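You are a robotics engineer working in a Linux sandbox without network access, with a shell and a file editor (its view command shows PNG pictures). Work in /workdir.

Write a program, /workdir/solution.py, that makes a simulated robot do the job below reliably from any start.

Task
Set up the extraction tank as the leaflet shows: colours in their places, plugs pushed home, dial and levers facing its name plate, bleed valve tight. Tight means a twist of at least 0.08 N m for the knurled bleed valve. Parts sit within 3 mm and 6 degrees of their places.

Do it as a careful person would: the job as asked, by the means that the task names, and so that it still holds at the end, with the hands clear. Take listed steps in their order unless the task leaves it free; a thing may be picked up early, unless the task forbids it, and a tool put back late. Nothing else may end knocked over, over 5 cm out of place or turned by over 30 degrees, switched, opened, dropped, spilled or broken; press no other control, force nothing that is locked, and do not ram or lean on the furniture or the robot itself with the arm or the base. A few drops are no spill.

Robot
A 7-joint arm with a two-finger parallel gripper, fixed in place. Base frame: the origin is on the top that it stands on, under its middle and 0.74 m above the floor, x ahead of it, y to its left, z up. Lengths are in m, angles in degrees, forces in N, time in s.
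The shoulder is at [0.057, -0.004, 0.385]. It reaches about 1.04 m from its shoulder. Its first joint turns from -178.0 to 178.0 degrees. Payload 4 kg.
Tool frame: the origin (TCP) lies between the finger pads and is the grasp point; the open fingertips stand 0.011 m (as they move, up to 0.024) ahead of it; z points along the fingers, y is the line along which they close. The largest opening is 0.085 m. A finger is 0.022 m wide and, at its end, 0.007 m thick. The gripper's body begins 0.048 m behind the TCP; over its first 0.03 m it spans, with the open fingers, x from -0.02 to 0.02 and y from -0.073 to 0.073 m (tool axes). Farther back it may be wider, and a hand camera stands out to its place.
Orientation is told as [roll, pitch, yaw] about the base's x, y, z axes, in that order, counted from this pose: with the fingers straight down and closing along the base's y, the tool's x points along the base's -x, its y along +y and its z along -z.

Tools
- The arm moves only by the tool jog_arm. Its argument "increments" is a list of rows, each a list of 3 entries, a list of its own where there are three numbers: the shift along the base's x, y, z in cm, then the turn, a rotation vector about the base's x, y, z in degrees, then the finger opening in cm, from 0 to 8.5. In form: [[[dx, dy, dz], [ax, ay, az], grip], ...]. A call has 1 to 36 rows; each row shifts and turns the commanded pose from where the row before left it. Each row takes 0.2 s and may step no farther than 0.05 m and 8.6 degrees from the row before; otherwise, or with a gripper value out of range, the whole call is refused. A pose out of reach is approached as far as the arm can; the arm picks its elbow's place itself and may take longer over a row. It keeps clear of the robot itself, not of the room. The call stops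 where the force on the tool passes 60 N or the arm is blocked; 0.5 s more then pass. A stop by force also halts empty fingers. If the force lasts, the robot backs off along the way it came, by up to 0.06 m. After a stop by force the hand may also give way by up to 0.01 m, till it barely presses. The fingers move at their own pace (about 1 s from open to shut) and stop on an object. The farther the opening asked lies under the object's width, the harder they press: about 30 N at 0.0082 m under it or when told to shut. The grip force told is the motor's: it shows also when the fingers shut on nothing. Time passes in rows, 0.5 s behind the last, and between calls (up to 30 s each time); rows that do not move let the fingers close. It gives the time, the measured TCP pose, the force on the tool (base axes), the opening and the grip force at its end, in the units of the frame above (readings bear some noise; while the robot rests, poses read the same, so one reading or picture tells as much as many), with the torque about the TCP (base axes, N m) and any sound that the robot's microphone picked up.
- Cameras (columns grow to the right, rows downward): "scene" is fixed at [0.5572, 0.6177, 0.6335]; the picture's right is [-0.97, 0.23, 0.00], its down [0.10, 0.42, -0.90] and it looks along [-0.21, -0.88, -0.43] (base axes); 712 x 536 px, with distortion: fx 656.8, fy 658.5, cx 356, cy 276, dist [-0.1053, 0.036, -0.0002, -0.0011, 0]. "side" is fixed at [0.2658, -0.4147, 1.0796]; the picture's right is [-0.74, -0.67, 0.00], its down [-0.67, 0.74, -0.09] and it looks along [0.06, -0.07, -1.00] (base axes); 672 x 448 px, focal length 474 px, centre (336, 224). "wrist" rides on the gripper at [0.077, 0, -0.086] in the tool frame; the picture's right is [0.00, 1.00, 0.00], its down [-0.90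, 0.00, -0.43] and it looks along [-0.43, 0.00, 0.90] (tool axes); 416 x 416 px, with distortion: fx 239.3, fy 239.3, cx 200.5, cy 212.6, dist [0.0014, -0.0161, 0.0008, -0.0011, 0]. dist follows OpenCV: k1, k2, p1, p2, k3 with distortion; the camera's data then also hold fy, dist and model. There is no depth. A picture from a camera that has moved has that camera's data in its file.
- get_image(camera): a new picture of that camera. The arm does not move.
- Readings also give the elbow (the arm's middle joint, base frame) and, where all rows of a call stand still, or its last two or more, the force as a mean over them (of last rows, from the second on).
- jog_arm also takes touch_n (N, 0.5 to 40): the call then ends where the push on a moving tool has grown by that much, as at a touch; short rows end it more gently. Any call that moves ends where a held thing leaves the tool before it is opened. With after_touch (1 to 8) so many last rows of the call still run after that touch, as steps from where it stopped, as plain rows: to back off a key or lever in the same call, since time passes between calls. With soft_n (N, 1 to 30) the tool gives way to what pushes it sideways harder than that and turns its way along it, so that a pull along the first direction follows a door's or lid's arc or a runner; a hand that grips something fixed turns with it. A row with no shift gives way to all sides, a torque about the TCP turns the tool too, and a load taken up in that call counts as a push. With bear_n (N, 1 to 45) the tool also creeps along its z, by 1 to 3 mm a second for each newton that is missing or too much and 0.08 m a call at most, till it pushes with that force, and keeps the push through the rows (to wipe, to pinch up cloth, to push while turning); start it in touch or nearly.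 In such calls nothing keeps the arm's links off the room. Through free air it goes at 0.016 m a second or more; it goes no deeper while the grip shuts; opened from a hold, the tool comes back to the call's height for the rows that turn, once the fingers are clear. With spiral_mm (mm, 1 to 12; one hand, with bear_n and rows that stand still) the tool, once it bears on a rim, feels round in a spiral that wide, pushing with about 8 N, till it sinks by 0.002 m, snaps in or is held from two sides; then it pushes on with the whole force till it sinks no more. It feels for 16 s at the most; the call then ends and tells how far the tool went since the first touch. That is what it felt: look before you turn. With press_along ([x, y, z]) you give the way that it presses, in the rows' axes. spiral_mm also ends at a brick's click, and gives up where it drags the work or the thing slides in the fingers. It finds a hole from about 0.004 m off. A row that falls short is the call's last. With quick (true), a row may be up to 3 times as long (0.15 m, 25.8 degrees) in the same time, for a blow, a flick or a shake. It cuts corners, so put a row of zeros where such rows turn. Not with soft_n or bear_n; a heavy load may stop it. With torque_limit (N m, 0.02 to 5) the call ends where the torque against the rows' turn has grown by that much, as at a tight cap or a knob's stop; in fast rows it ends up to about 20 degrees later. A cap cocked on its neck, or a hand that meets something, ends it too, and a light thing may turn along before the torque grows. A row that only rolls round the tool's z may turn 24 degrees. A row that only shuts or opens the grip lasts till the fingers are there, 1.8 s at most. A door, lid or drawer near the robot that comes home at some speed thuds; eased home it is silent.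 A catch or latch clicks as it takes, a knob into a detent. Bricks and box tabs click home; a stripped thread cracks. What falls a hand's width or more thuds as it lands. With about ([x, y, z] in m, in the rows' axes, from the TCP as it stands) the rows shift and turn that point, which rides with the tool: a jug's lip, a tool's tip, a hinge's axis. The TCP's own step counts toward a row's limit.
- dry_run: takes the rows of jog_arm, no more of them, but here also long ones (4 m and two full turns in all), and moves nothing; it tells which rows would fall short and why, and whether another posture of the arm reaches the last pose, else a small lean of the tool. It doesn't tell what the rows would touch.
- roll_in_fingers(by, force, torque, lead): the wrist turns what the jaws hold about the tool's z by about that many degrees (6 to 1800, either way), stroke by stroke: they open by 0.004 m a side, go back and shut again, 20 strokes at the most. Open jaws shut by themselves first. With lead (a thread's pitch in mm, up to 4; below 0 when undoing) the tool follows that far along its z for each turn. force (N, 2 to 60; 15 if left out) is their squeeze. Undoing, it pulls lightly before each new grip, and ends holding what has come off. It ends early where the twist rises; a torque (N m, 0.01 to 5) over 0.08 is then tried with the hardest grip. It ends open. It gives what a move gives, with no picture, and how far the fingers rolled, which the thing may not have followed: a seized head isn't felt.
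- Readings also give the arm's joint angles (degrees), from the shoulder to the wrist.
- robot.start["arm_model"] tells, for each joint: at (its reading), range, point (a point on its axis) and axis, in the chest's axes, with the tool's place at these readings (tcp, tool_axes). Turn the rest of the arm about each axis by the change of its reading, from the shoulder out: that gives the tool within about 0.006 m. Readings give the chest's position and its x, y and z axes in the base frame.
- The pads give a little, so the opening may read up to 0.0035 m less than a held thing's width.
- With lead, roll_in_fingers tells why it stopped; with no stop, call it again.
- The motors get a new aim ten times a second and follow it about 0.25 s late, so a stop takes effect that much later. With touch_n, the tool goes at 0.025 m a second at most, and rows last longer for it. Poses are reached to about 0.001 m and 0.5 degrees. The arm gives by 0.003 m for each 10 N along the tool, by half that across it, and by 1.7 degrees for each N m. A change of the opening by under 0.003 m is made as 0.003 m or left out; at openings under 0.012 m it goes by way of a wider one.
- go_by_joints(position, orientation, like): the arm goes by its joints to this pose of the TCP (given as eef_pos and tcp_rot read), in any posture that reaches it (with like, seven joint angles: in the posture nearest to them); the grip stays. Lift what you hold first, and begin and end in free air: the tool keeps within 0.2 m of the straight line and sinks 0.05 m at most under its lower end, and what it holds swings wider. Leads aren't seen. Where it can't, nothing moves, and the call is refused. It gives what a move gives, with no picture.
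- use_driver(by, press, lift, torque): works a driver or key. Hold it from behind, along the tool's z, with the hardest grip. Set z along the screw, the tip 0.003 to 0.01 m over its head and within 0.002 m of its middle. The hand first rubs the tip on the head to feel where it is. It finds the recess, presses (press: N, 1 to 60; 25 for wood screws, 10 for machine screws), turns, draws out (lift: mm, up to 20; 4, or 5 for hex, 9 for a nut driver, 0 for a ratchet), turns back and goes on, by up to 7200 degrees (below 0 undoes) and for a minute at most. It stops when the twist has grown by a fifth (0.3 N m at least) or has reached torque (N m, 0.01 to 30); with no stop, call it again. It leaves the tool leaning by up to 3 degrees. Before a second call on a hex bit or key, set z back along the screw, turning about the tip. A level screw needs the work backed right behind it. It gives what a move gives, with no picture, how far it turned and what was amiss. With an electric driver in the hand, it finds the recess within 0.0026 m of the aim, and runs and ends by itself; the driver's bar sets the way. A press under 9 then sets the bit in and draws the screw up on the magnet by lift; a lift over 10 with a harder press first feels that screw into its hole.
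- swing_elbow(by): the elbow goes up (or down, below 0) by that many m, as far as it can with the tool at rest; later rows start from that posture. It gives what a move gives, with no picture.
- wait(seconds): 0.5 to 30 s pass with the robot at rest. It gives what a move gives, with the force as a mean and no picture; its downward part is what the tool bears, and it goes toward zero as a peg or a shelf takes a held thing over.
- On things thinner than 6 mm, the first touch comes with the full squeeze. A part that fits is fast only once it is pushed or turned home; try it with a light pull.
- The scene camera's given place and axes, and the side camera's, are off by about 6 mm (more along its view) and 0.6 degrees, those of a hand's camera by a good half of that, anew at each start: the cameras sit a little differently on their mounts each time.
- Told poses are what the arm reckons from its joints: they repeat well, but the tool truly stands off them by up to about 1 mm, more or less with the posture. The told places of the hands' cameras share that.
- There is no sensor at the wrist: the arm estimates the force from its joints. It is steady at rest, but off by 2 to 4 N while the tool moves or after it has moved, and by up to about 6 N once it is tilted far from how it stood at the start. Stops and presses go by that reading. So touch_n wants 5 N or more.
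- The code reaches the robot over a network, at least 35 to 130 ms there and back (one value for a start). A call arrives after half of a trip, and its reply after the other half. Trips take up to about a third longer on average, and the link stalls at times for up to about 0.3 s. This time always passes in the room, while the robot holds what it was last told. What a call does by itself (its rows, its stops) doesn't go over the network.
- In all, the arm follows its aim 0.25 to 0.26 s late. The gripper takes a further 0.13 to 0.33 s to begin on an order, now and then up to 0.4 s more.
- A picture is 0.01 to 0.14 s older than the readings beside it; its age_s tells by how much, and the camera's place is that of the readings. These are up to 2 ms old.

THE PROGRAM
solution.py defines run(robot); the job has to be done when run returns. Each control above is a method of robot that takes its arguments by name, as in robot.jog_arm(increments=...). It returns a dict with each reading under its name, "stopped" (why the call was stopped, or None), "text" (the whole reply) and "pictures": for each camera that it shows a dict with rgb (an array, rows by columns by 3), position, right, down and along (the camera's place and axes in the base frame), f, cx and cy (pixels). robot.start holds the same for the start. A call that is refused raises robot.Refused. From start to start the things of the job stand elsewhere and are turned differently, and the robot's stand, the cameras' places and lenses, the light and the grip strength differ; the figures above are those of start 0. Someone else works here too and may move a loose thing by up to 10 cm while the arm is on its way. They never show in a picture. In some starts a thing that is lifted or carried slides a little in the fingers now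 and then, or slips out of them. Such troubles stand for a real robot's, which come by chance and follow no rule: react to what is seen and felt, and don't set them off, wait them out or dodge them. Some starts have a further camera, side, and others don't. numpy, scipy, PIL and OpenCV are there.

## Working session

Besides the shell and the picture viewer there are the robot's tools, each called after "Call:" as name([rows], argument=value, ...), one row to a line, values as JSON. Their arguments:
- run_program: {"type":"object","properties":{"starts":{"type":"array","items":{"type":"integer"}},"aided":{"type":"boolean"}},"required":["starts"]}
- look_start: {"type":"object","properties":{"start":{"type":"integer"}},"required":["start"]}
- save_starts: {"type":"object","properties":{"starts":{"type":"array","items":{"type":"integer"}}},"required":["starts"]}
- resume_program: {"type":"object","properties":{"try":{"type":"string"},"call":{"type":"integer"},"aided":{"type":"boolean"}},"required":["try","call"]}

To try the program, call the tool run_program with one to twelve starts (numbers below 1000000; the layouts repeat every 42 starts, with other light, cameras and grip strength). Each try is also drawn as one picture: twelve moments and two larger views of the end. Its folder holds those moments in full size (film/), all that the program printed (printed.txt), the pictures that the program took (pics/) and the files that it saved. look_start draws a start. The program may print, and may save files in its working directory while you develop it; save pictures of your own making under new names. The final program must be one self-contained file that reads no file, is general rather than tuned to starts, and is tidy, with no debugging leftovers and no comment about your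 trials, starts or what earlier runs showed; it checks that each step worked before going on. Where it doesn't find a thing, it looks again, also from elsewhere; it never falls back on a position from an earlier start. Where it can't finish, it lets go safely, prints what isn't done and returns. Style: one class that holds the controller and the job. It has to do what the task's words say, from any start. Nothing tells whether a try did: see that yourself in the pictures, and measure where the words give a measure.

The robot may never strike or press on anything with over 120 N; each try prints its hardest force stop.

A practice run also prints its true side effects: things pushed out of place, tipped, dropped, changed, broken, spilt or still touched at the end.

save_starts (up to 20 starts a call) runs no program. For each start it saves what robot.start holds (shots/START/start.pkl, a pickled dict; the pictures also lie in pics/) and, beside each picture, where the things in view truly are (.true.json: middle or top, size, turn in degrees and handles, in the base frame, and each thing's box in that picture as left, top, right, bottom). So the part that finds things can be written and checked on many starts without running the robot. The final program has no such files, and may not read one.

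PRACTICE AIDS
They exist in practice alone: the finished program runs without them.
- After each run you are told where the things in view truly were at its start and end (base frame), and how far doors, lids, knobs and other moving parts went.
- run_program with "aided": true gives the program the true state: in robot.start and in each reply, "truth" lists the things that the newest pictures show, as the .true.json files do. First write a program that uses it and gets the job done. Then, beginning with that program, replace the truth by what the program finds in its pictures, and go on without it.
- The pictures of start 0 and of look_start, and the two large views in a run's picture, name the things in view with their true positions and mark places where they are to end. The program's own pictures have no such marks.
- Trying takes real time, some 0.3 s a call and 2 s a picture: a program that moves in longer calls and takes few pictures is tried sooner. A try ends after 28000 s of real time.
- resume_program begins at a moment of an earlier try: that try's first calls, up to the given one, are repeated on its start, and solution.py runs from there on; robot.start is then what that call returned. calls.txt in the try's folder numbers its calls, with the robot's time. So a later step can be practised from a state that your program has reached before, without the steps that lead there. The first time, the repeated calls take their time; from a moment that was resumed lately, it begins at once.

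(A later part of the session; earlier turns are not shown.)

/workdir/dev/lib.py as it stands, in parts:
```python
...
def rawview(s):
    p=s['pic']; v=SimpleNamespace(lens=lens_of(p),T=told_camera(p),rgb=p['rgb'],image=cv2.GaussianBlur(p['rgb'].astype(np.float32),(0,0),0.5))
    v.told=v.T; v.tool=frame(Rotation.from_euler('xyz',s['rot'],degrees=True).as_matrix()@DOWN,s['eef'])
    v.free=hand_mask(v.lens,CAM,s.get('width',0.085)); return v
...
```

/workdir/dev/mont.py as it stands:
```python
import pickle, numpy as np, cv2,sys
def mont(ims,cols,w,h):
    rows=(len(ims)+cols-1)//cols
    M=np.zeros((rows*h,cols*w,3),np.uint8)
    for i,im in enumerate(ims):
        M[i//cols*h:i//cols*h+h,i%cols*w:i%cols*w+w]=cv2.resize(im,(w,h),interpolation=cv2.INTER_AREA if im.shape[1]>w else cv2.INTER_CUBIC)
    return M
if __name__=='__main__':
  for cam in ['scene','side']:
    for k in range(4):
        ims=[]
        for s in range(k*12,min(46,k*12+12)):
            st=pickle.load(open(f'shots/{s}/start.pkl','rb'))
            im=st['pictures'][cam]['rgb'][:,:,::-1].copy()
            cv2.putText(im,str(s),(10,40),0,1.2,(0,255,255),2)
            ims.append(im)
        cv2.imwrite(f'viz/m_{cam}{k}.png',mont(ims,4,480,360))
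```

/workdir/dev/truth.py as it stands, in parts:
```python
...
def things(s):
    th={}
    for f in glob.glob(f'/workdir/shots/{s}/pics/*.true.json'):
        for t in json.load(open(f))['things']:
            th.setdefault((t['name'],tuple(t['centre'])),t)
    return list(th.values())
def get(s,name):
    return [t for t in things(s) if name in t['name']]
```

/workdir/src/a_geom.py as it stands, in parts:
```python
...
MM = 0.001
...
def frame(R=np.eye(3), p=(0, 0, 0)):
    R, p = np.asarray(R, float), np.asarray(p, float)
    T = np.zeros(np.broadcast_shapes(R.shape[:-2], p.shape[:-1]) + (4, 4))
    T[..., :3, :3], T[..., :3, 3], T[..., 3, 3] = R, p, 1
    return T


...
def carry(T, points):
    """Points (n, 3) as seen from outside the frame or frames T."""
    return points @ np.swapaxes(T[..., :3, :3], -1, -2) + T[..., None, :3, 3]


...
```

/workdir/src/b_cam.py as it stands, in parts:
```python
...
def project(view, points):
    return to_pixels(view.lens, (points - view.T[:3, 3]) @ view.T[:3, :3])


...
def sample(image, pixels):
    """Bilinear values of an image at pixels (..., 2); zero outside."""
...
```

```bash
cd /workdir; cat dev/lib.py dev/explore.py dev/dims.py dev/truth.py dev/show.py dev/t_scene.py; tail -60 solution.py
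```

```text
import pickle,sys,glob,os,time
for f in sorted(glob.glob('/workdir/src/[a-c]*.py')):
    exec(compile(open(f).read(),f,'exec'))
np.set_printoptions(precision=4,suppress=True,linewidth=200)
sys.path.insert(0,'/workdir/dev')
from mont import mont
CAM=frame(axes([-0.4301,0,0.9027],[0,1,0]),[0.077,0,-0.087])
def rawview(s):
    p=s['pic']; v=SimpleNamespace(lens=lens_of(p),T=told_camera(p),rgb=p['rgb'],image=cv2.GaussianBlur(p['rgb'].astype(np.float32),(0,0),0.5))
    v.told=v.T; v.tool=frame(Rotation.from_euler('xyz',s['rot'],degrees=True).as_matrix()@DOWN,s['eef'])
    v.free=hand_mask(v.lens,CAM,s.get('width',0.085)); return v
def overlay(v,things,centre=None,half=None,size=480,mask=False,gamma=0.7):
    im=(255*(v.rgb[:,:,::-1]/255.)**gamma).astype(np.uint8)
    if centre is None: c=(v.lens.size-1)/2; half=max(v.lens.size)/2
    else: c=project(v,np.array(centre)[None])[0]
    k=size/(2*half); M=np.array([[k,0,size/2-k*c[0]],[0,k,size/2-k*c[1]]])
    im=cv2.warpAffine(im,M,(size,size),flags=cv2.INTER_CUBIC)
    if mask:
        m=cv2.warpAffine(v.free,M,(size,size)); cv2.drawContours(im,cv2.findContours(m,cv2.RETR_LIST,cv2.CHAIN_APPROX_NONE)[0],-1,(255,0,0),1)
    for t in things:
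        P,_=outline(t.body,spot(inverse(t.T),v.T[:3,3])); P=P[visible(v,t,[o for o in things if o is not t],P)]
        for u in project(v,carry(t.T,P))@M[:,:2].T+M[:,2]:
            cv2.circle(im,(int(u[0]*8),int(u[1]*8)),6 if k>2 else 3,(255,0,255),-1,cv2.LINE_AA,3)
    return im
import pickle,time
CAM=frame(axes([-0.4301,0,0.9027],[0,1,0]),[0.077,0,-0.087])
class X:
    def __init__(s,robot):
        s.r=robot; s.grip=8.5; s.shots=[]; s.truth={}; s.arm=measure_arm(robot.start); s.cmd=None
        s.note(robot.start); s.balls=hand_balls(0.085)
    def note(s,r):
        if 'eef_pos' in r:
            s.last=r; s.q=np.array(r['joint angles'])
            s.T=frame(Rotation.from_euler('xyz',r['tcp_rot'],degrees=True).as_matrix()@DOWN,r['eef_pos'])
            if s.cmd is None or gap(s.cmd,s.T)[0]>0.0015 or gap(s.cmd,s.T)[1]>0.9: s.cmd=s.T
        if r.get('truth'):
            for t in r['truth']:
                if t['name']!='white stopcock': s.truth[t['name']]=t
            s.now=r['truth']
        return r
    def things(s):
        out=[]
        for t in s.truth.values():
            if t['name'] in ('leaflet','extraction tank'):
                h=np.array(t['size'])*500
                out.append(SimpleNamespace(T=frame(turn(EZ,t['yaw']),t['centre']),body=shape(boxes=[(-h[0],h[0],-h[1],h[1],-h[2],h[2])],pitch=30)))
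        return out
    def rep(s,tag):
        r=s.last; print(tag,r['clock'],r['eef_pos'],r['tcp_rot'],'w',r['width'],r['grip_force'],r['joint angles'],r['stopped'])
    def line(s,T,step=0.045,turnstep=8,**kw):
        A=s.cmd; rv=rotvec(T[:3,:3]@A[:3,:3].T)
        n=int(max(1,np.ceil(np.linalg.norm(T[:3,3]-A[:3,3])/step),np.ceil(np.linalg.norm(rv)/turnstep)))
        s.cmd=T
        return s.note(s.r.jog_arm(increments=[[list((T[:3,3]-A[:3,3])/n*100),list(rv/n),s.grip]]*n,**kw))
    def go(s,T):
        if not in_reach(s.arm,T): return False
        sw=np.array([0,-12,12,-25,25,-40,40]); Q=postures(s.arm,T,sw)
        ok=np.all((Q>s.arm.range[:,0]+6)&(Q<s.arm.range[:,1]-6),1)
        cost=np.tile(np.abs(sw),2)+0.15*np.abs(Q-s.q).max(1)+0.1*np.abs(Q[:,4])
        for q in Q[ok][np.argsort(cost[ok])]:
            P=np.linspace(s.q,q,15); tool=forward(s.arm,P)[2]
            c=min(clearance(arm_balls(s.arm,P),s.things()).min(),clearance(placed(s.balls,tool),s.things()).min())
            if c<0.01 or tool[:,2,3].min()<0.095: continue
            t=s.last['clock']
            try: s.cmd=T; s.note(s.r.go_by_joints(position=list(T[:3,3]),orientation=list(Rotation.from_matrix(T[:3,:3]@DOWN).as_euler('xyz',degrees=True)),like=list(q)))
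            except s.r.Refused as e: print('refused',e); s.cmd=s.T; continue
            print('go %.1fs dq %.0f'%(s.last['clock']-t,np.abs(P[-1]-P[0]).max()),'qerr',np.round(s.q-q),np.round(gap(s.T,T),4),s.last['stopped']); return True
        return False
    def setgrip(s,g):
        s.grip=g; return s.note(s.r.jog_arm(increments=[[[0,0,0],[0,0,0],g]]))
    def shot(s,tag,cam='wrist'):
        r=s.note(s.r.get_image(camera=cam))
        s.shots.append(dict(tag=tag,cam=cam,pic=r['pictures'][cam],truth=r.get('truth'),eef=s.last['eef_pos'],rot=s.last['tcp_rot'],width=s.last['width'],q=s.q))
        return r
    def save(s):
        pickle.dump(s.shots,open('shots.pkl','wb'))
    def view(s,target,dist,az,tilt,spin=0):
        a=turn(EZ,az)@np.array([np.sin(np.radians(tilt)),0,-np.cos(np.radians(tilt))])
        down=turn(EZ,az+spin)@EX
        R=axes(a,np.cross(down,a))
        return frame(R,np.array(target)-a*dist)@inverse(CAM)
exec(open('/workdir/dev/lib.py').read())
def calib(items,views,dims,free,iters=(6,5,4,3,3,2,2,1.5,1.5,1.5),delta=None,he=True,verbose=True):
    """items: (maker, thing, slack, view indexes)"""
    delta=np.eye(4) if delta is None else delta
    nI=len(items); nV=len(views); keys=list(free); jit=np.zeros((nV,6))
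    N=6+6*nI+len(keys)+6*nV
    anchors=[it[1].T for it in items]
    for reach in iters:
        for v,j in zip(views,jit): v.T=nudged(v.told@delta,j)
        for mk,t,_,_ in items: t.body=mk(dims)
        H=np.zeros((N,N)); g=np.zeros(N); res=[]
        for i,(mk,t,sl,vi) in enumerate(items):
            alt={}
            for k in keys:
                for e in (0.02,-0.02):
                    b=mk({**dims,k:dims[k]+e})
                    if len(outline(b,np.ones(3))[0])==len(outline(t.body,np.ones(3))[0]): alt[k]=(b,e); break
            for j in vi:
                v=views[j]; q=edge_rows(v,t,[o[1] for o in items if o[1] is not t],reach)
                if len(q.offset)==0: continue
                eye=spot(inverse(t.T),v.T[:3,3]); P0=outline(t.body,eye)[0][q.seen]
                J=np.zeros((len(P0),N)); J[:,:6]=q.by_camera*he; J[:,6+6*i:12+6*i]=q.by_pose
                for n,k in enumerate(keys):
                    if k in alt:
                        d=(outline(alt[k][0],eye)[0][q.seen]-P0)/alt[k][1]@t.T[:3,:3].T
                        J[:,6+6*nI+n]=np.sum(d*q.normal,1)
                B=np.kron(np.eye(2),v.T[:3,:3]); o=6+6*nI+len(keys)+6*j
                J[:,o:o+6]=q.by_camera@B.T
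                w=trust(q,reach)/(0.4*reach)**2
                H+=J.T@(J*w[:,None]); g+=J.T@(w*q.offset); res.append(np.c_[q.offset,w])
            pr=1/(np.array(sl)*([MM]*3+[np.pi/180]*3))**2
            st=np.r_[t.T[:3,3]-anchors[i][:3,3],np.radians(rotvec(t.T[:3,:3]@anchors[i][:3,:3].T))]
            H[6+6*i:12+6*i,6+6*i:12+6*i]+=np.diag(pr); g[6+6*i:12+6*i]-=pr*st
        H[:6,:6]+=np.diag([1/.003**2]*3+[1/.01**2]*3)
        for n in range(len(keys)): H[6+6*nI+n,6+6*nI+n]+=1/2**2
        o=6+6*nI+len(keys); pj=np.tile([1/.0004**2]*3+[1/.001**2]*3,nV)
        H[o:,o:]+=np.diag(pj); g[o:]-=pj*jit.ravel()
        x=np.linalg.solve(H,g)
        delta=delta@nudged(np.eye(4),x[:6]); jit+=x[o:].reshape(-1,6)
        for i,it in enumerate(items): it[1].T=nudged(it[1].T,x[6+6*i:12+6*i])
        for n,k in enumerate(keys): dims[k]+=x[6+6*nI+n]
    res=np.concatenate(res); sd=np.sqrt(np.diag(np.linalg.inv(H)))
    if verbose:
        print('rms',np.sqrt(np.average(res[:,0]**2,weights=res[:,1])),'delta',delta[:3,3]/MM,rotvec(delta[:3,:3]),'sd',sd[:3]/MM)
        print({k:(round(float(dims[k]),1),round(float(sd[6+6*nI+n]),1)) for n,k in enumerate(keys)})
    for v,j in zip(views,jit): v.T=nudged(v.told@delta,j); v.jit=j
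    return delta
def rect(hx,hy,z): return box_lines((-hx,hx,-hy,hy,z,z))[:4]
def tank(d): return shape(boxes=[(-d['tx'],d['tx'],-d['ty'],d['ty'],0,d['tf']),(-d['nx'],d['nx'],-d['ty']-1,-d['ty'],d['n0'],d['n1'])],lines=rect(d['tx'],d['ty'],d['th'])+rect(d['ix'],d['iy'],d['th']),pitch=4)
def rack(d): return shape(boxes=[(-d['rx'],d['rx'],-d['ry'],d['ry'],0,d['rp']),(-d['rbx'],d['rbx'],-d['rby'],d['rby'],d['rp'],d['rh'])],rings=[(k*d['rs'],0,d['rh'],d['rr']) for k in(-1,0,1)],pitch=4)
def lid(d): return shape(boxes=[(-d['lx'],d['lx'],-d['ly'],d['ly'],d['l0'],d['l1']),(-d['lbx'],d['lbx'],-d['lby'],d['lby'],d['l1'],d['lh'])],rods=[post(d['gr'],d['l1'],d['gh'],-d['gx'],d['gy']),post(d['vr'],d['l1'],d['vh'],d['vx'],d['vy'])],rings=[(k*d['ls'],0,d['lh'],d['lr']) for k in(-1,0,1)]+[(-d['gx'],d['gy'],d['gh'],d['gi']),(d['vx'],d['vy'],d['vh'],d['vi'])],pitch=4)
def board(d): return shape(boxes=[(-d['bx'],d['bx'],-d['by'],d['by'],0,d['bp']),(-d['px'],d['px'],d['p0'],d['p1'],d['bp'],d['ph']),(-d['hx'],d['hx'],d['h0'],d['h1'],d['bp'],d['hh'])],rings=[(k*d['bs'],d['y1'],d['ph'],d['br']) for k in(-1,0,1)]+[(k*d['bs'],d['y2'],d['ph'],d['br']) for k in(-1,0,1)]+[(k*d['bs'],d['y3'],d['hh'],d['hr']) for k in(-1,0,1)]+[(-d['x4'],d['y4'],d['ph'],d['r4'])],pitch=4)
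D=dict(tx=88,ty=50,tf=6,th=72,ix=80,iy=42,nx=45,n0=3,n1=17,rx=79,ry=41,rp=4,rbx=66,rby=16,rh=30,rs=46,rr=9.7,
 lx=88,ly=50,l0=8,l1=16,lbx=63,lby=13,lh=28,gr=10,gh=30,gx=68,gy=34,vr=10,vh=30,vx=68,vy=34,ls=47,lr=4,gi=5,vi=5,
 bx=85,by=120,bp=6,px=73,p0=-105,p1=50,ph=20,hx=73,h0=64,h1=106,hh=24,bs=50,y1=28,y2=-25,y3=85,br=3.5,hr=9.8,x4=40,y4=-85,r4=4.5)
if __name__=='__main__':
    S=pickle.load(open('/workdir/runs/007_start21/shots.pkl','rb'))[:21]
    V=[rawview(s) for s in S]
    th=lambda x,y,z,a:SimpleNamespace(T=frame(turn(EZ,a),[x,y,z]))
    sl=[3,3,.05,.02,.02,2]; al=range(len(V))
    items=[(tank,th(.564,-.223,0,167),sl,[0,4,5,6,7,8,9]),(rack,th(.805,-.319,.006,133),sl,[4,5]+list(range(10,21))),(lid,th(.718,-.401,.006,133),sl,[4,5]+list(range(10,21))),(board,th(.407,-.046,0,135),sl,[0,1,2,3,6,8])]
    dl=calib(items,V,D,[],iters=(6,5,4,3))
    dl=calib(items,V,D,list(D),iters=(4,4,3,3,3,2,2,2,1.5,1.5,1.5),delta=dl)
    for it in items: print(it[1].T[:3,3],heading(it[1].T[:3,0]))
    for v in V[::2]: print(v.jit[:3]/MM,np.degrees(v.jit[3:]),((v.tool@CAM)[:3,3]-v.told[:3,3])/MM)
    T=[it[1] for it in items]
    cv2.imwrite('/workdir/viz/a.png',mont([overlay(V[i],T,T[k].T[:3,3]+[0,0,.02],h,640,True) for i,k,h in[(3,3,170),(5,0,150),(6,0,150),(12,2,110),(13,2,110),(18,1,110)]],3,640,640))
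import json,glob,pickle,numpy as np
def things(s):
    th={}
    for f in glob.glob(f'/workdir/shots/{s}/pics/*.true.json'):
        for t in json.load(open(f))['things']:
            th.setdefault((t['name'],tuple(t['centre'])),t)
    return list(th.values())
def get(s,name):
    return [t for t in things(s) if name in t['name']]
import pickle,sys,cv2,numpy as np
sys.path.insert(0,'/workdir/dev')
from mont import mont
S=pickle.load(open(sys.argv[1]+'/shots.pkl','rb'))
idx=[int(i) for i in sys.argv[2].split(',')]
crop=int(sys.argv[3]); cols=int(sys.argv[4]); size=int(sys.argv[5])
ims=[]
for i in idx:
    p=S[i]['pic']; im=p['rgb'][:,:,::-1]
    if crop: 
        cx,cy=int(p['cx']),int(p['cy']); im=im[max(0,cy-crop):cy+crop,max(0,cx-crop):cx+crop]
    im=cv2.resize(im,(size,size),interpolation=cv2.INTER_CUBIC); cv2.putText(im,f"{i} {S[i]['tag']}",(3,15),0,.5,(0,0,255),1)
    ims.append(im)
cv2.imwrite('/workdir/viz/a.png',mont(ims,cols,size,size))
exec(open('/workdir/dev/lib.py').read())
from truth import get
ims=[]
for s in range(46):
    st=pickle.load(open(f'/workdir/shots/{s}/start.pkl','rb')); p=st['pictures']['scene']
    v=SimpleNamespace(lens=lens_of(p),T=told_camera(p))
    g=np.arange(-1.1,1.1,0.005); P=np.stack(np.broadcast_arrays(g[None],g[::-1,None],0.),-1)
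    im=sample(p['rgb'],project(v,P)); f=im.astype(float)+5
    green=np.log(f[...,1]/np.sqrt(f[...,0]*f[...,2]))
    r=np.hypot(P[...,0],P[...,1]); ring=(r>0.35)&(r<0.85)&(im.sum(2)>0)
    m=ring&(green>0.65*np.percentile(green[ring],92))
    c=P[m].mean(0); t=get(s,'extraction tank')[0]['centre']; b=get(s,'bleed')[0]['centre']
    print(s,np.round(c[:2],2),round(heading(c)),round(heading(np.array(t))),round(heading(np.array(b))),round(np.percentile(green[ring],92),2),end=' | ' if s%2==0 else '\n')
    if s in(0,1,2,7,9,20,33,35):
        o=(255*(im[:,:,::-1]/255.)**.7).astype(np.uint8); cv2.drawContours(o,cv2.findContours(m.astype(np.uint8),cv2.RETR_LIST,1)[0],-1,(0,0,255),1); ims.append(o[40:,160:])
S=pickle.load(open('/workdir/runs/008_start41/shots.pkl','rb'))
a=ortho(rawview(S[2]),frame(p=[0.1,0,0]),100,280,280,1.4)
cv2.imwrite('/workdir/viz/a.png',np.vstack([mont(ims,8,210,300),np.hstack([a,cv2.resize(S[0]['pic']['rgb'][:,:,::-1],(400,400)),cv2.resize(S[2]['pic']['rgb'][:,:,::-1],(400,400)),cv2.resize(S[1]['pic']['rgb'][:,:,::-1],(480,400))])]))
        if r.get('truth'):
            for t in r['truth']:
                if t['name']!='white stopcock': s.truth[t['name']]=t
            s.now=r['truth']
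        return r
    def things(s):
        out=[]
        for t in s.truth.values():
            if t['name'] in ('leaflet','extraction tank'):
                h=np.array(t['size'])*500
                out.append(SimpleNamespace(T=frame(turn(EZ,t['yaw']),t['centre']),body=shape(boxes=[(-h[0],h[0],-h[1],h[1],-h[2],h[2])],pitch=30)))
        return out
    def rep(s,tag):
        r=s.last; print(tag,r['clock'],r['eef_pos'],r['tcp_rot'],'w',r['width'],r['grip_force'],r['joint angles'],r['stopped'])
    def line(s,T,step=0.045,turnstep=8,**kw):
        A=s.cmd; rv=rotvec(T[:3,:3]@A[:3,:3].T)
        n=int(max(1,np.ceil(np.linalg.norm(T[:3,3]-A[:3,3])/step),np.ceil(np.linalg.norm(rv)/turnstep)))
        s.cmd=T
        return s.note(s.r.jog_arm(increments=[[list((T[:3,3]-A[:3,3])/n*100),list(rv/n),s.grip]]*n,**kw))
    def go(s,T):
        if not in_reach(s.arm,T): return False
        sw=np.array([0,-12,12,-25,25,-40,40]); Q=postures(s.arm,T,sw)
        ok=np.all((Q>s.arm.range[:,0]+6)&(Q<s.arm.range[:,1]-6),1)
        cost=np.tile(np.abs(sw),2)+0.15*np.abs(Q-s.q).max(1)+0.1*np.abs(Q[:,4])
        for q in Q[ok][np.argsort(cost[ok])]:
            P=np.linspace(s.q,q,15); tool=forward(s.arm,P)[2]
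            c=min(clearance(arm_balls(s.arm,P),s.things()).min(),clearance(placed(s.balls,tool),s.things()).min())
            if c<0.01 or tool[:,2,3].min()<0.095: continue
            t=s.last['clock']
            try: s.cmd=T; s.note(s.r.go_by_joints(position=list(T[:3,3]),orientation=list(Rotation.from_matrix(T[:3,:3]@DOWN).as_euler('xyz',degrees=True)),like=list(q)))
            except s.r.Refused as e: print('refused',e); s.cmd=s.T; continue
            print('go %.1fs dq %.0f'%(s.last['clock']-t,np.abs(P[-1]-P[0]).max()),'qerr',np.round(s.q-q),np.round(gap(s.T,T),4),s.last['stopped']); return True
        return False
    def setgrip(s,g):
        s.grip=g; return s.note(s.r.jog_arm(increments=[[[0,0,0],[0,0,0],g]]))
    def shot(s,tag,cam='wrist'):
        r=s.note(s.r.get_image(camera=cam))
        s.shots.append(dict(tag=tag,cam=cam,pic=r['pictures'][cam],truth=r.get('truth'),eef=s.last['eef_pos'],rot=s.last['tcp_rot'],width=s.last['width'],q=s.q))
        return r
    def save(s):
        pickle.dump(s.shots,open('shots.pkl','wb'))
    def view(s,target,dist,az,tilt,spin=0):
        a=turn(EZ,az)@np.array([np.sin(np.radians(tilt)),0,-np.cos(np.radians(tilt))])
        down=turn(EZ,az+spin)@EX
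        R=axes(a,np.cross(down,a))
        return frame(R,np.array(target)-a*dist)@inverse(CAM)
def run(robot):
    x=X(robot)
    x.line(shifted(x.cmd,[0,0,0.40-x.cmd[2,3]]))
    x.go(x.view([0.5,-0.2,0],0.5,-20,0,180)); x.shot('over'); x.shot('scene','scene')
    x.go(x.view([0.25,0.0,0],0.5,0,0,180)); x.shot('base')
    for name in ['cartridge board','extraction tank','teal tank lid','white tube rack']:
        t=x.truth.get(name)
        c=np.array(t['centre']); az=heading(c-x.arm.shoulder)
        cands=[(0.3,az,0,180),(0.22,az,0,180),(0.22,az,20,180),(0.22,az+45,30,180),(0.22,az-45,30,180),(0.22,az+100,30,0),(0.22,az-100,30,0),(0.22,az+180,30,0),(0.22,az,30,0),(0.22,az,10,90),(0.22,az,10,-90)]
        for d,a,tilt,spin in cands:
            T=x.view(c,d,a,tilt,spin); T[2,3]=max(T[2,3],0.13)
            if x.go(T):
                x.shot(name); e=np.array(x.last['eef_pos']); x.note(robot.wait(seconds=0.5)); print('   moved',np.round(x.last['eef_pos']-e,4)); x.shot(name+' 2')
    x.save()
```

View /workdir/start0/pics/000_scene.png

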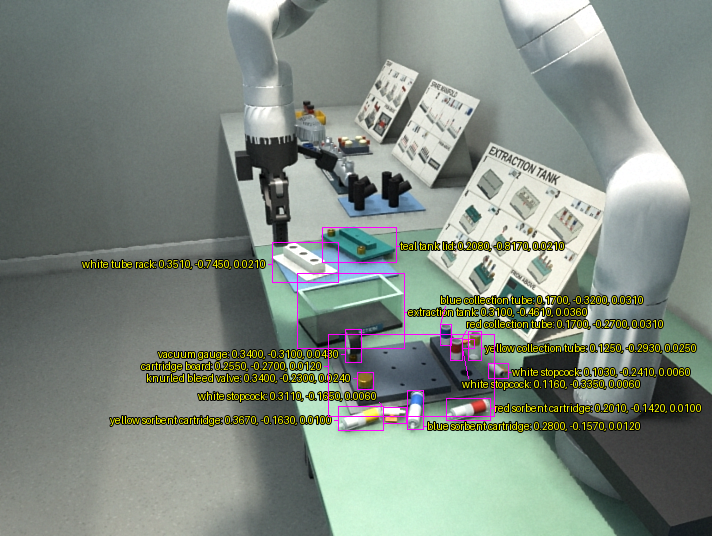

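```bash
cd /workdir; python3 - <<'E'
import sys; sys.path.insert(0,'dev')
from truth import *
for t in things(0): print(t)
E
python3 dev/show.py runs/007_start21 0,1,2,3,4,5,6,7,8,9,12,18 0 4 416
```

```text
{'name': 'extraction tank', 'centre': [0.31, -0.461, 0.036], 'size': [0.176, 0.1, 0.072], 'yaw': -169.0, 'tilt': 0, 'foot_top_z': [0.0, 0.072], 'box': [-4, -14, 152, 125]}
{'name': 'white tube rack', 'centre': [0.351, -0.745, 0.021], 'size': [0.158, 0.082, 0.03], 'yaw': 112.0, 'tilt': 0, 'foot_top_z': [0.006, 0.036]}
{'name': 'teal tank lid', 'centre': [0.208, -0.817, 0.021], 'size': [0.176, 0.1, 0.03], 'yaw': -70.0, 'tilt': 0, 'foot_top_z': [0.006, 0.036]}
{'name': 'red collection tube', 'centre': [0.17, -0.27, 0.031], 'size': [0.018, 0.018, 0.05], 'yaw': 90.0, 'tilt': 0, 'foot_top_z': [0.006, 0.056]}
{'name': 'yellow collection tube', 'centre': [0.125, -0.293, 0.025], 'size': [0.018, 0.018, 0.05], 'yaw': -65.0, 'tilt': 0, 'foot_top_z': [0.0, 0.05]}
{'name': 'blue collection tube', 'centre': [0.17, -0.32, 0.031], 'size': [0.018, 0.018, 0.05], 'yaw': 90.0, 'tilt': 0, 'foot_top_z': [0.006, 0.056]}
{'name': 'vacuum gauge', 'centre': [0.34, -0.31, 0.043], 'size': [0.042, 0.02, 0.067], 'yaw': 90.0, 'tilt': 0, 'foot_top_z': [0.009, 0.076], 'box': [199, 44, 239, 72]}
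{'name': 'knurled bleed valve', 'centre': [0.34, -0.23, 0.024], 'size': [0.026, 0.026, 0.029], 'yaw': 90.0, 'tilt': 0, 'foot_top_z': [0.009, 0.038], 'box': [274, 48, 300, 75]}
{'name': 'white stopcock', 'centre': [0.116, -0.335, 0.006], 'size': [0.015, 0.026, 0.035], 'yaw': -50.0, 'tilt': 90, 'foot_top_z': [-0.005, 0.016]}
{'name': 'red sorbent cartridge', 'centre': [0.201, -0.142, 0.01], 'size': [0.022, 0.022, 0.071], 'yaw': -92.0, 'tilt': 88, 'foot_top_z': [-0.004, 0.024]}
{'name': 'white stopcock', 'centre': [0.103, -0.241, 0.006], 'size': [0.015, 0.026, 0.035], 'yaw': -164.0, 'tilt': 90, 'foot_top_z': [-0.005, 0.016]}
{'name': 'yellow sorbent cartridge', 'centre': [0.367, -0.163, 0.01], 'size': [0.022, 0.022, 0.071], 'yaw': 92.0, 'tilt': 88, 'foot_top_z': [-0.004, 0.024], 'box': [321, 57, 342, 116]}
{'name': 'white stopcock', 'centre': [0.311, -0.165, 0.006], 'size': [0.015, 0.026, 0.035], 'yaw': 72.0, 'tilt': 90, 'foot_top_z': [-0.005, 0.016], 'box': [320, 19, 348, 55]}
{'name': 'blue sorbent cartridge', 'centre': [0.28, -0.157, 0.012], 'size': [0.022, 0.022, 0.071], 'yaw': 9.0, 'tilt': 82, 'foot_top_z': [-0.005, 0.03], 'box': [321, -12, 375, 26]}
{'name': 'cartridge board', 'centre': [0.255, -0.27, 0.012], 'size': [0.17, 0.24, 0.024], 'yaw': 90.0, 'tilt': 0, 'foot_top_z': [0.0, 0.024], 'box': [178, -14, 330, 97]}
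```

View /workdir/viz/a.png

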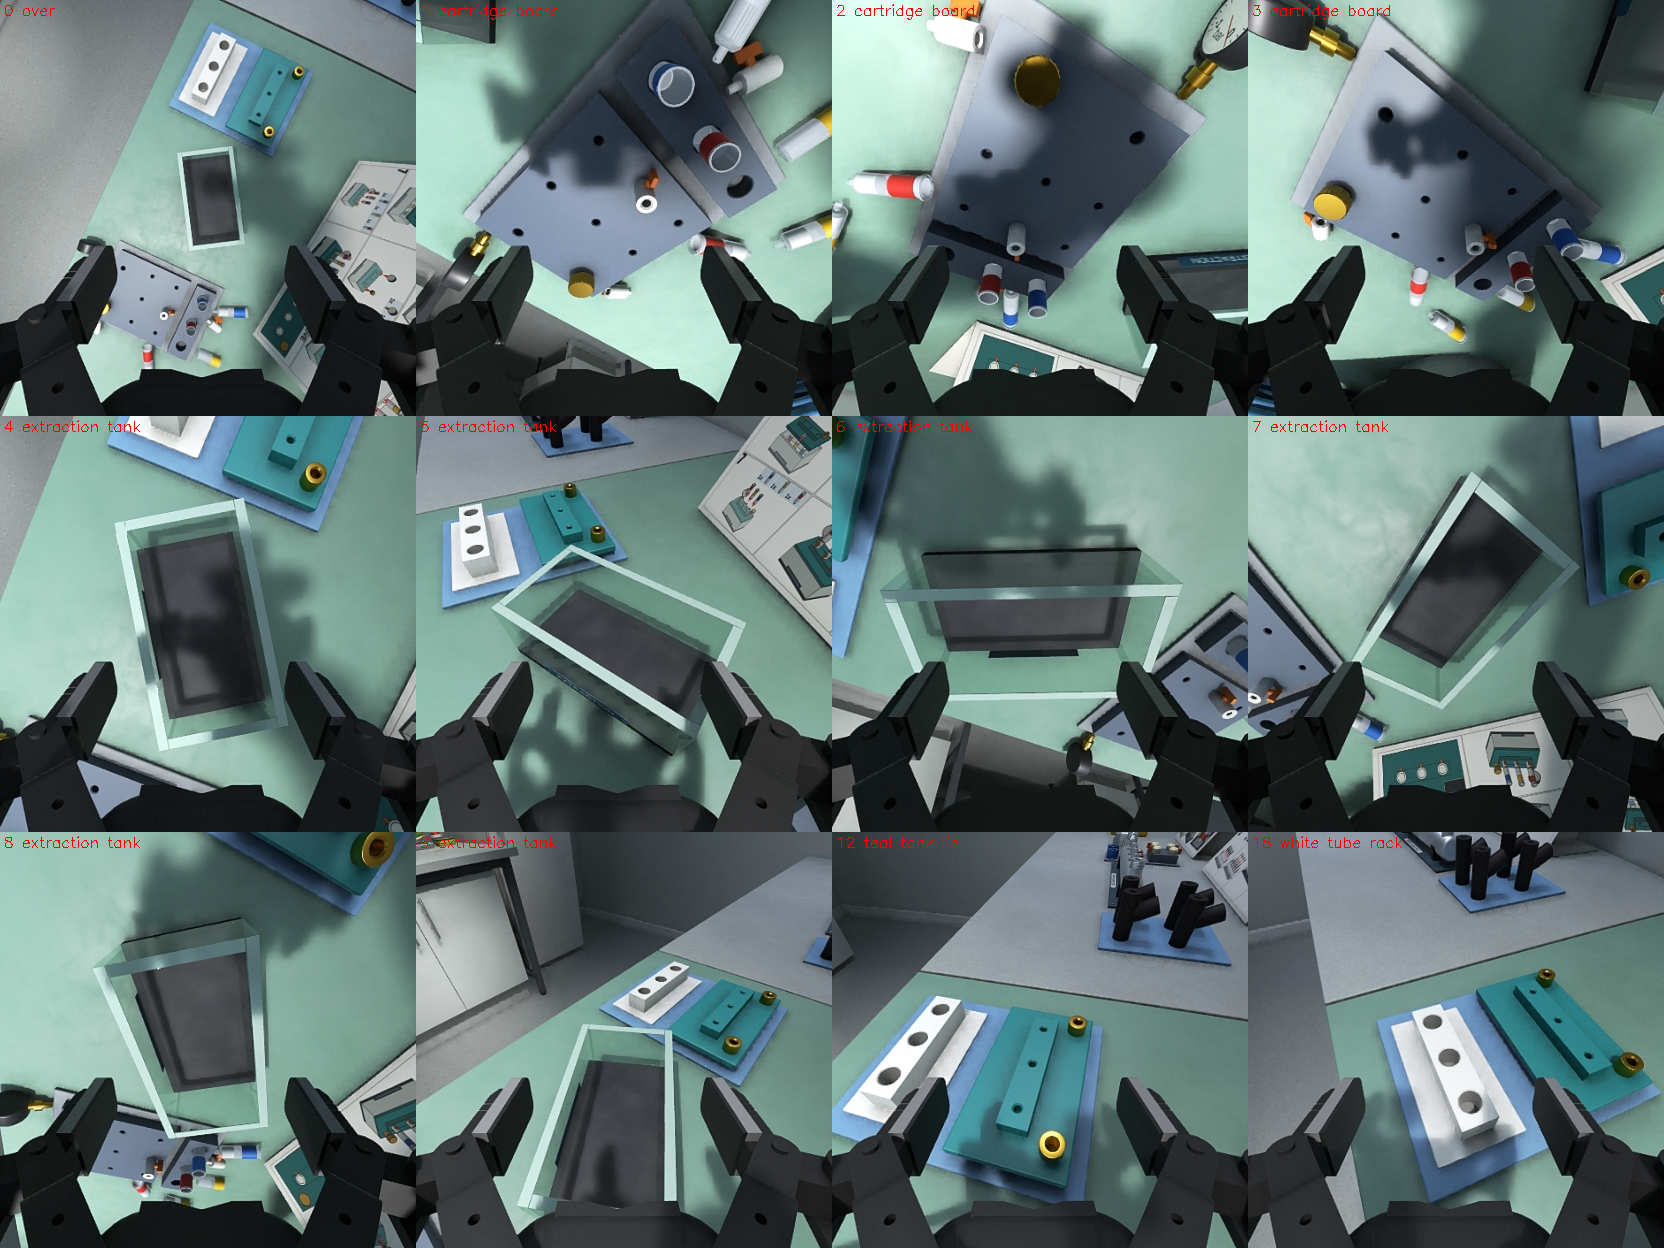

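```bash
cd /workdir; cat dev/leaf.py dev/base.py dev/mont.py; python3 - <<'E'
import sys; sys.path.insert(0,'dev')
from truth import *
names=set()
for s in range(0,42):
    L=get(s,'leaflet'); B=get(s,'cartridge board'); T=get(s,'extraction tank'); lb=get(s,'lid board')
    for t in things(s): names.add(t['name'])
    f=lambda t:(t[0]['centre'][:2],t[0]['yaw']) if t else None
    if s<14: print(s,f(L),f(B),f(T),f(lb))
print(names)
import pickle
for r in ['005_start13','007_start21']:
    S=pickle.load(open(f'runs/{r}/shots.pkl','rb'))
    seen=set()
    for s in S:
        for t in s['truth'] or []:
            k=(t['name'],tuple(t['centre']))
            if k not in seen and not any(w in t['name'] for w in ('tube','cartridge','stopcock')):
                seen.add(k); print(r,t['name'],t['centre'],t['size'],t['yaw'])
E
```

```text
import pickle,cv2,json,numpy as np,sys
sys.path.insert(0,'dev')
from mont import mont
ref=pickle.load(open('shots/3/start.pkl','rb'))['pictures']['scene']['rgb']
src=np.float32([[1205,38],[1900+10,218],[1585,818],[980,485]])
src=np.float32([[(x-950)/950*282+430,y/820*250+110] for x,y in src])
W,H=420,300
H0=cv2.getPerspectiveTransform(src,np.float32([[0,0],[W,0],[W,H],[0,H]]))
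R=cv2.warpPerspective(ref,H0,(W,H),flags=cv2.INTER_CUBIC)
sift=cv2.AffineFeature_create(cv2.SIFT_create())
k0,d0=sift.detectAndCompute(cv2.cvtColor(R,cv2.COLOR_RGB2GRAY),None)
ims=[]
for s in range(46):
    im=pickle.load(open(f'shots/{s}/start.pkl','rb'))['pictures']['scene']['rgb']
    k,d=cv2.SIFT_create().detectAndCompute(cv2.resize(cv2.cvtColor(im,cv2.COLOR_RGB2GRAY),None,fx=2,fy=2),None)
    m=cv2.BFMatcher().match(d,d0); m=sorted(m,key=lambda a:a.distance)[:200]
    Hh,inl=cv2.findHomography(np.float32([k[a.queryIdx].pt for a in m])/2,np.float32([k0[a.trainIdx].pt for a in m]),cv2.RANSAC,4)
    o=cv2.warpPerspective(im,Hh,(W,H),flags=cv2.INTER_CUBIC)
    o=np.hstack([o[40:125,290:410],o[200:285,150:270]])[:,:,::-1].copy()
    o=np.clip(o*(230/np.percentile(o,90)),0,255).astype(np.uint8)
    cv2.putText(o,str(s),(2,14),0,.5,(0,0,255),1)
    ims.append(o)
cv2.imwrite('viz/a.png',mont(ims,6,288,102))
import pickle, time, json
import numpy as np, cv2
from scipy.spatial.transform import Rotation as Rot
R0=np.diag([-1.,1.,-1.])
def rz(a): return Rot.from_euler('z',a,degrees=True).as_matrix()
def ry(a): return Rot.from_euler('y',a,degrees=True).as_matrix()
def rx(a): return Rot.from_euler('x',a,degrees=True).as_matrix()
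CAMP=np.array([0.077,0,-0.086])
CAMR=np.array([[0,1,0],[-0.9027,0,-0.4301],[-0.4301,0,0.9027]]).T
class X:
    def __init__(s,robot):
        s.r=robot; s.last=robot.start; s.grip=8.5; s.shots=[]; s.truth={}
        s.note(robot.start)
    def note(s,r):
        if 'eef_pos' in r: s.last=r
        for t in r.get('truth',[]) or []:
            s.truth[(t['name'],tuple(np.round(t['centre'],3)))]=t
        return r
    def pose(s):
        return np.array(s.last['eef_pos']),Rot.from_euler('xyz',s.last['tcp_rot'],degrees=True).as_matrix()@R0
    def goto(s,p,R=None,step=0.04,**kw):
        p0,Rc=s.pose()
        if R is None: R=Rc
        d=np.array(p)-p0; rv=Rot.from_matrix(R@Rc.T).as_rotvec(degrees=True)
        n=int(max(1,np.ceil(np.linalg.norm(d)/step),np.ceil(np.linalg.norm(rv)/8)))
        rows=[[list(d/n*100),list(rv/n),s.grip]]*n
        for i in range(0,n,36):
            r=s.note(s.r.jog_arm(increments=rows[i:i+36],**kw))
        return r
    def shot(s,tag,cam='wrist'):
        r=s.note(s.r.get_image(camera=cam))
        s.shots.append(dict(tag=tag,cam=cam,pic=r['pictures'][cam],truth=r.get('truth'),eef=s.last['eef_pos'],rot=s.last['tcp_rot']))
        return r
    def save(s):
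        pickle.dump(s.shots,open('shots.pkl','wb'))
    def look(s,target,dist,yaw,tilt):
        # tilt: camera axis from the vertical, toward the heading yaw
        R=rz(yaw)@ry(25.47-tilt)@R0
        Rc=R@CAMR
        p=np.array(target)-Rc[:,2]*dist-R@CAMP
        return p,R
import pickle, numpy as np, cv2,sys
def mont(ims,cols,w,h):
    rows=(len(ims)+cols-1)//cols
    M=np.zeros((rows*h,cols*w,3),np.uint8)
    for i,im in enumerate(ims):
        M[i//cols*h:i//cols*h+h,i%cols*w:i%cols*w+w]=cv2.resize(im,(w,h),interpolation=cv2.INTER_AREA if im.shape[1]>w else cv2.INTER_CUBIC)
    return M
if __name__=='__main__':
  for cam in ['scene','side']:
    for k in range(4):
        ims=[]
        for s in range(k*12,min(46,k*12+12)):
            st=pickle.load(open(f'shots/{s}/start.pkl','rb'))
            im=st['pictures'][cam]['rgb'][:,:,::-1].copy()
            cv2.putText(im,str(s),(10,40),0,1.2,(0,255,255),2)
            ims.append(im)
        cv2.imwrite(f'viz/m_{cam}{k}.png',mont(ims,4,480,360))
0 None ([0.255, -0.27], 90.0) ([0.31, -0.461], -169.0) None
1 ([0.538, -0.021], 178.0) ([0.38, 0.3], -179.0) ([0.595, 0.358], -116.0) None
2 ([0.501, -0.037], 165.0) None ([0.585, 0.349], 91.0) None
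3 ([0.342, -0.437], 148.0) ([0.477, -0.046], 135.0) ([0.646, -0.218], 44.0) None
4 ([0.383, -0.365], 133.0) None ([0.616, -0.149], 6.0) None
5 ([0.451, -0.381], 134.0) ([0.513, -0.01], 135.0) ([0.737, -0.154], 45.0) None
6 ([0.395, -0.446], 131.0) None ([0.674, -0.149], -94.0) None
7 ([0.3, -0.382], 136.0) ([0.477, -0.046], 135.0) ([0.691, -0.154], -63.0) None
8 None ([0.513, -0.01], 135.0) ([0.666, -0.164], -15.0) None
9 None None ([0.59, 0.363], -113.0) None
10 None ([0.442, -0.01], 135.0) ([0.588, -0.205], 6.0) None
11 None ([0.445, -0.086], 132.0) ([0.585, -0.312], -130.0) None
12 None ([0.442, -0.081], 135.0) ([0.62, -0.236], -8.0) None
13 None None ([0.746, -0.139], 56.0) None
{'blue sorbent cartridge', 'blue collection tube', 'red collection tube', 'knurled bleed valve', 'white stopcock', 'leaflet', 'lid board', 'yellow sorbent cartridge', 'red sorbent cartridge', 'white tube rack', 'teal tank lid', 'vacuum gauge', 'yellow collection tube', 'extraction tank', 'cartridge board'}
005_start13 extraction tank [0.746, -0.139, 0.036] [0.176, 0.1, 0.072] 56.0
005_start13 teal tank lid [0.794, -0.385, 0.021] [0.176, 0.1, 0.03] 139.0
005_start13 vacuum gauge [0.634, 0.069, 0.013] [0.042, 0.02, 0.067] -119.0
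005_start13 knurled bleed valve [0.544, 0.078, 0.024] [0.026, 0.026, 0.029] 135.0
005_start13 lid board [0.831, -0.343, 0.003] [0.196, 0.24, 0.006] 139.0
005_start13 extraction tank [0.742, -0.129, 0.036] [0.176, 0.1, 0.072] 55.0
005_start13 extraction tank [0.722, -0.066, 0.036] [0.176, 0.1, 0.072] 54.0
005_start13 leaflet [0.386, -0.376, 0.133] [0.42, 0.193, 0.265] 152.0
007_start21 extraction tank [0.564, -0.223, 0.036] [0.176, 0.1, 0.072] 167.0
007_start21 teal tank lid [0.718, -0.401, 0.021] [0.176, 0.1, 0.03] 133.0
007_start21 vacuum gauge [0.551, 0.025, 0.017] [0.042, 0.02, 0.067] -129.0
007_start21 knurled bleed valve [0.438, 0.043, 0.024] [0.026, 0.026, 0.029] 135.0
007_start21 leaflet [0.33, -0.437, 0.133] [0.42, 0.193, 0.265] 128.0
007_start21 lid board [0.758, -0.364, 0.003] [0.196, 0.24, 0.006] 133.0
007_start21 leaflet [0.333, -0.435, 0.133] [0.42, 0.193, 0.265] 131.0
007_start21 leaflet [0.353, -0.447, 0.133] [0.42, 0.193, 0.265] 131.0
007_start21 manifold y valve [0.882, -0.714, 0.045] [0.03, 0.068, 0.078] -45.0
007_start21 leaflet [0.352, -0.447, 0.133] [0.42, 0.193, 0.265] 131.0
007_start21 leaflet [0.349, -0.451, 0.133] [0.42, 0.193, 0.265] 125.0
```

```bash
cd /workdir; cat >> dev/lib.py <<'E'
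def ortho(v,T,hx,hy,k):
    X,Y=np.meshgrid(np.arange(-hx,hx,1/k),np.arange(hy,-hy,-1/k))
    P=carry(T,np.stack([X,Y,0*X],-1).reshape(-1,3)*MM).reshape(X.shape+(3,))
    return (255*(sample(v.rgb,project(v,P))[:,:,::-1]/255.)**.6).astype(np.uint8)
E
cat > /tmp/t.py <<'E'
exec(open('/workdir/dev/lib.py').read())
S=pickle.load(open('/workdir/runs/008_start41/shots.pkl','rb'))
v=rawview(S[2]); print(v.T)
a=ortho(v,frame(p=[0.1,0,0]),300,300,1)
for g in range(0,600,100): a[g]=a[:,g]=(0,0,255)
st=pickle.load(open('/workdir/shots/0/start.pkl','rb'))['pictures']['side']['rgb'][:,:,::-1]
cv2.imwrite('/workdir/viz/a.png',np.hstack([a,cv2.resize(S[2]['pic']['rgb'][:,:,::-1],(600,600)),cv2.resize(st,(900,600))]))
E
python3 /tmp/t.py
```

```text
[[-0.0006 -1.     -0.0017  0.2501]
 [-1.      0.0006 -0.0004 -0.0007]
 [ 0.0004  0.0017 -1.      0.5001]
 [ 0.      0.      0.      1.    ]]
```

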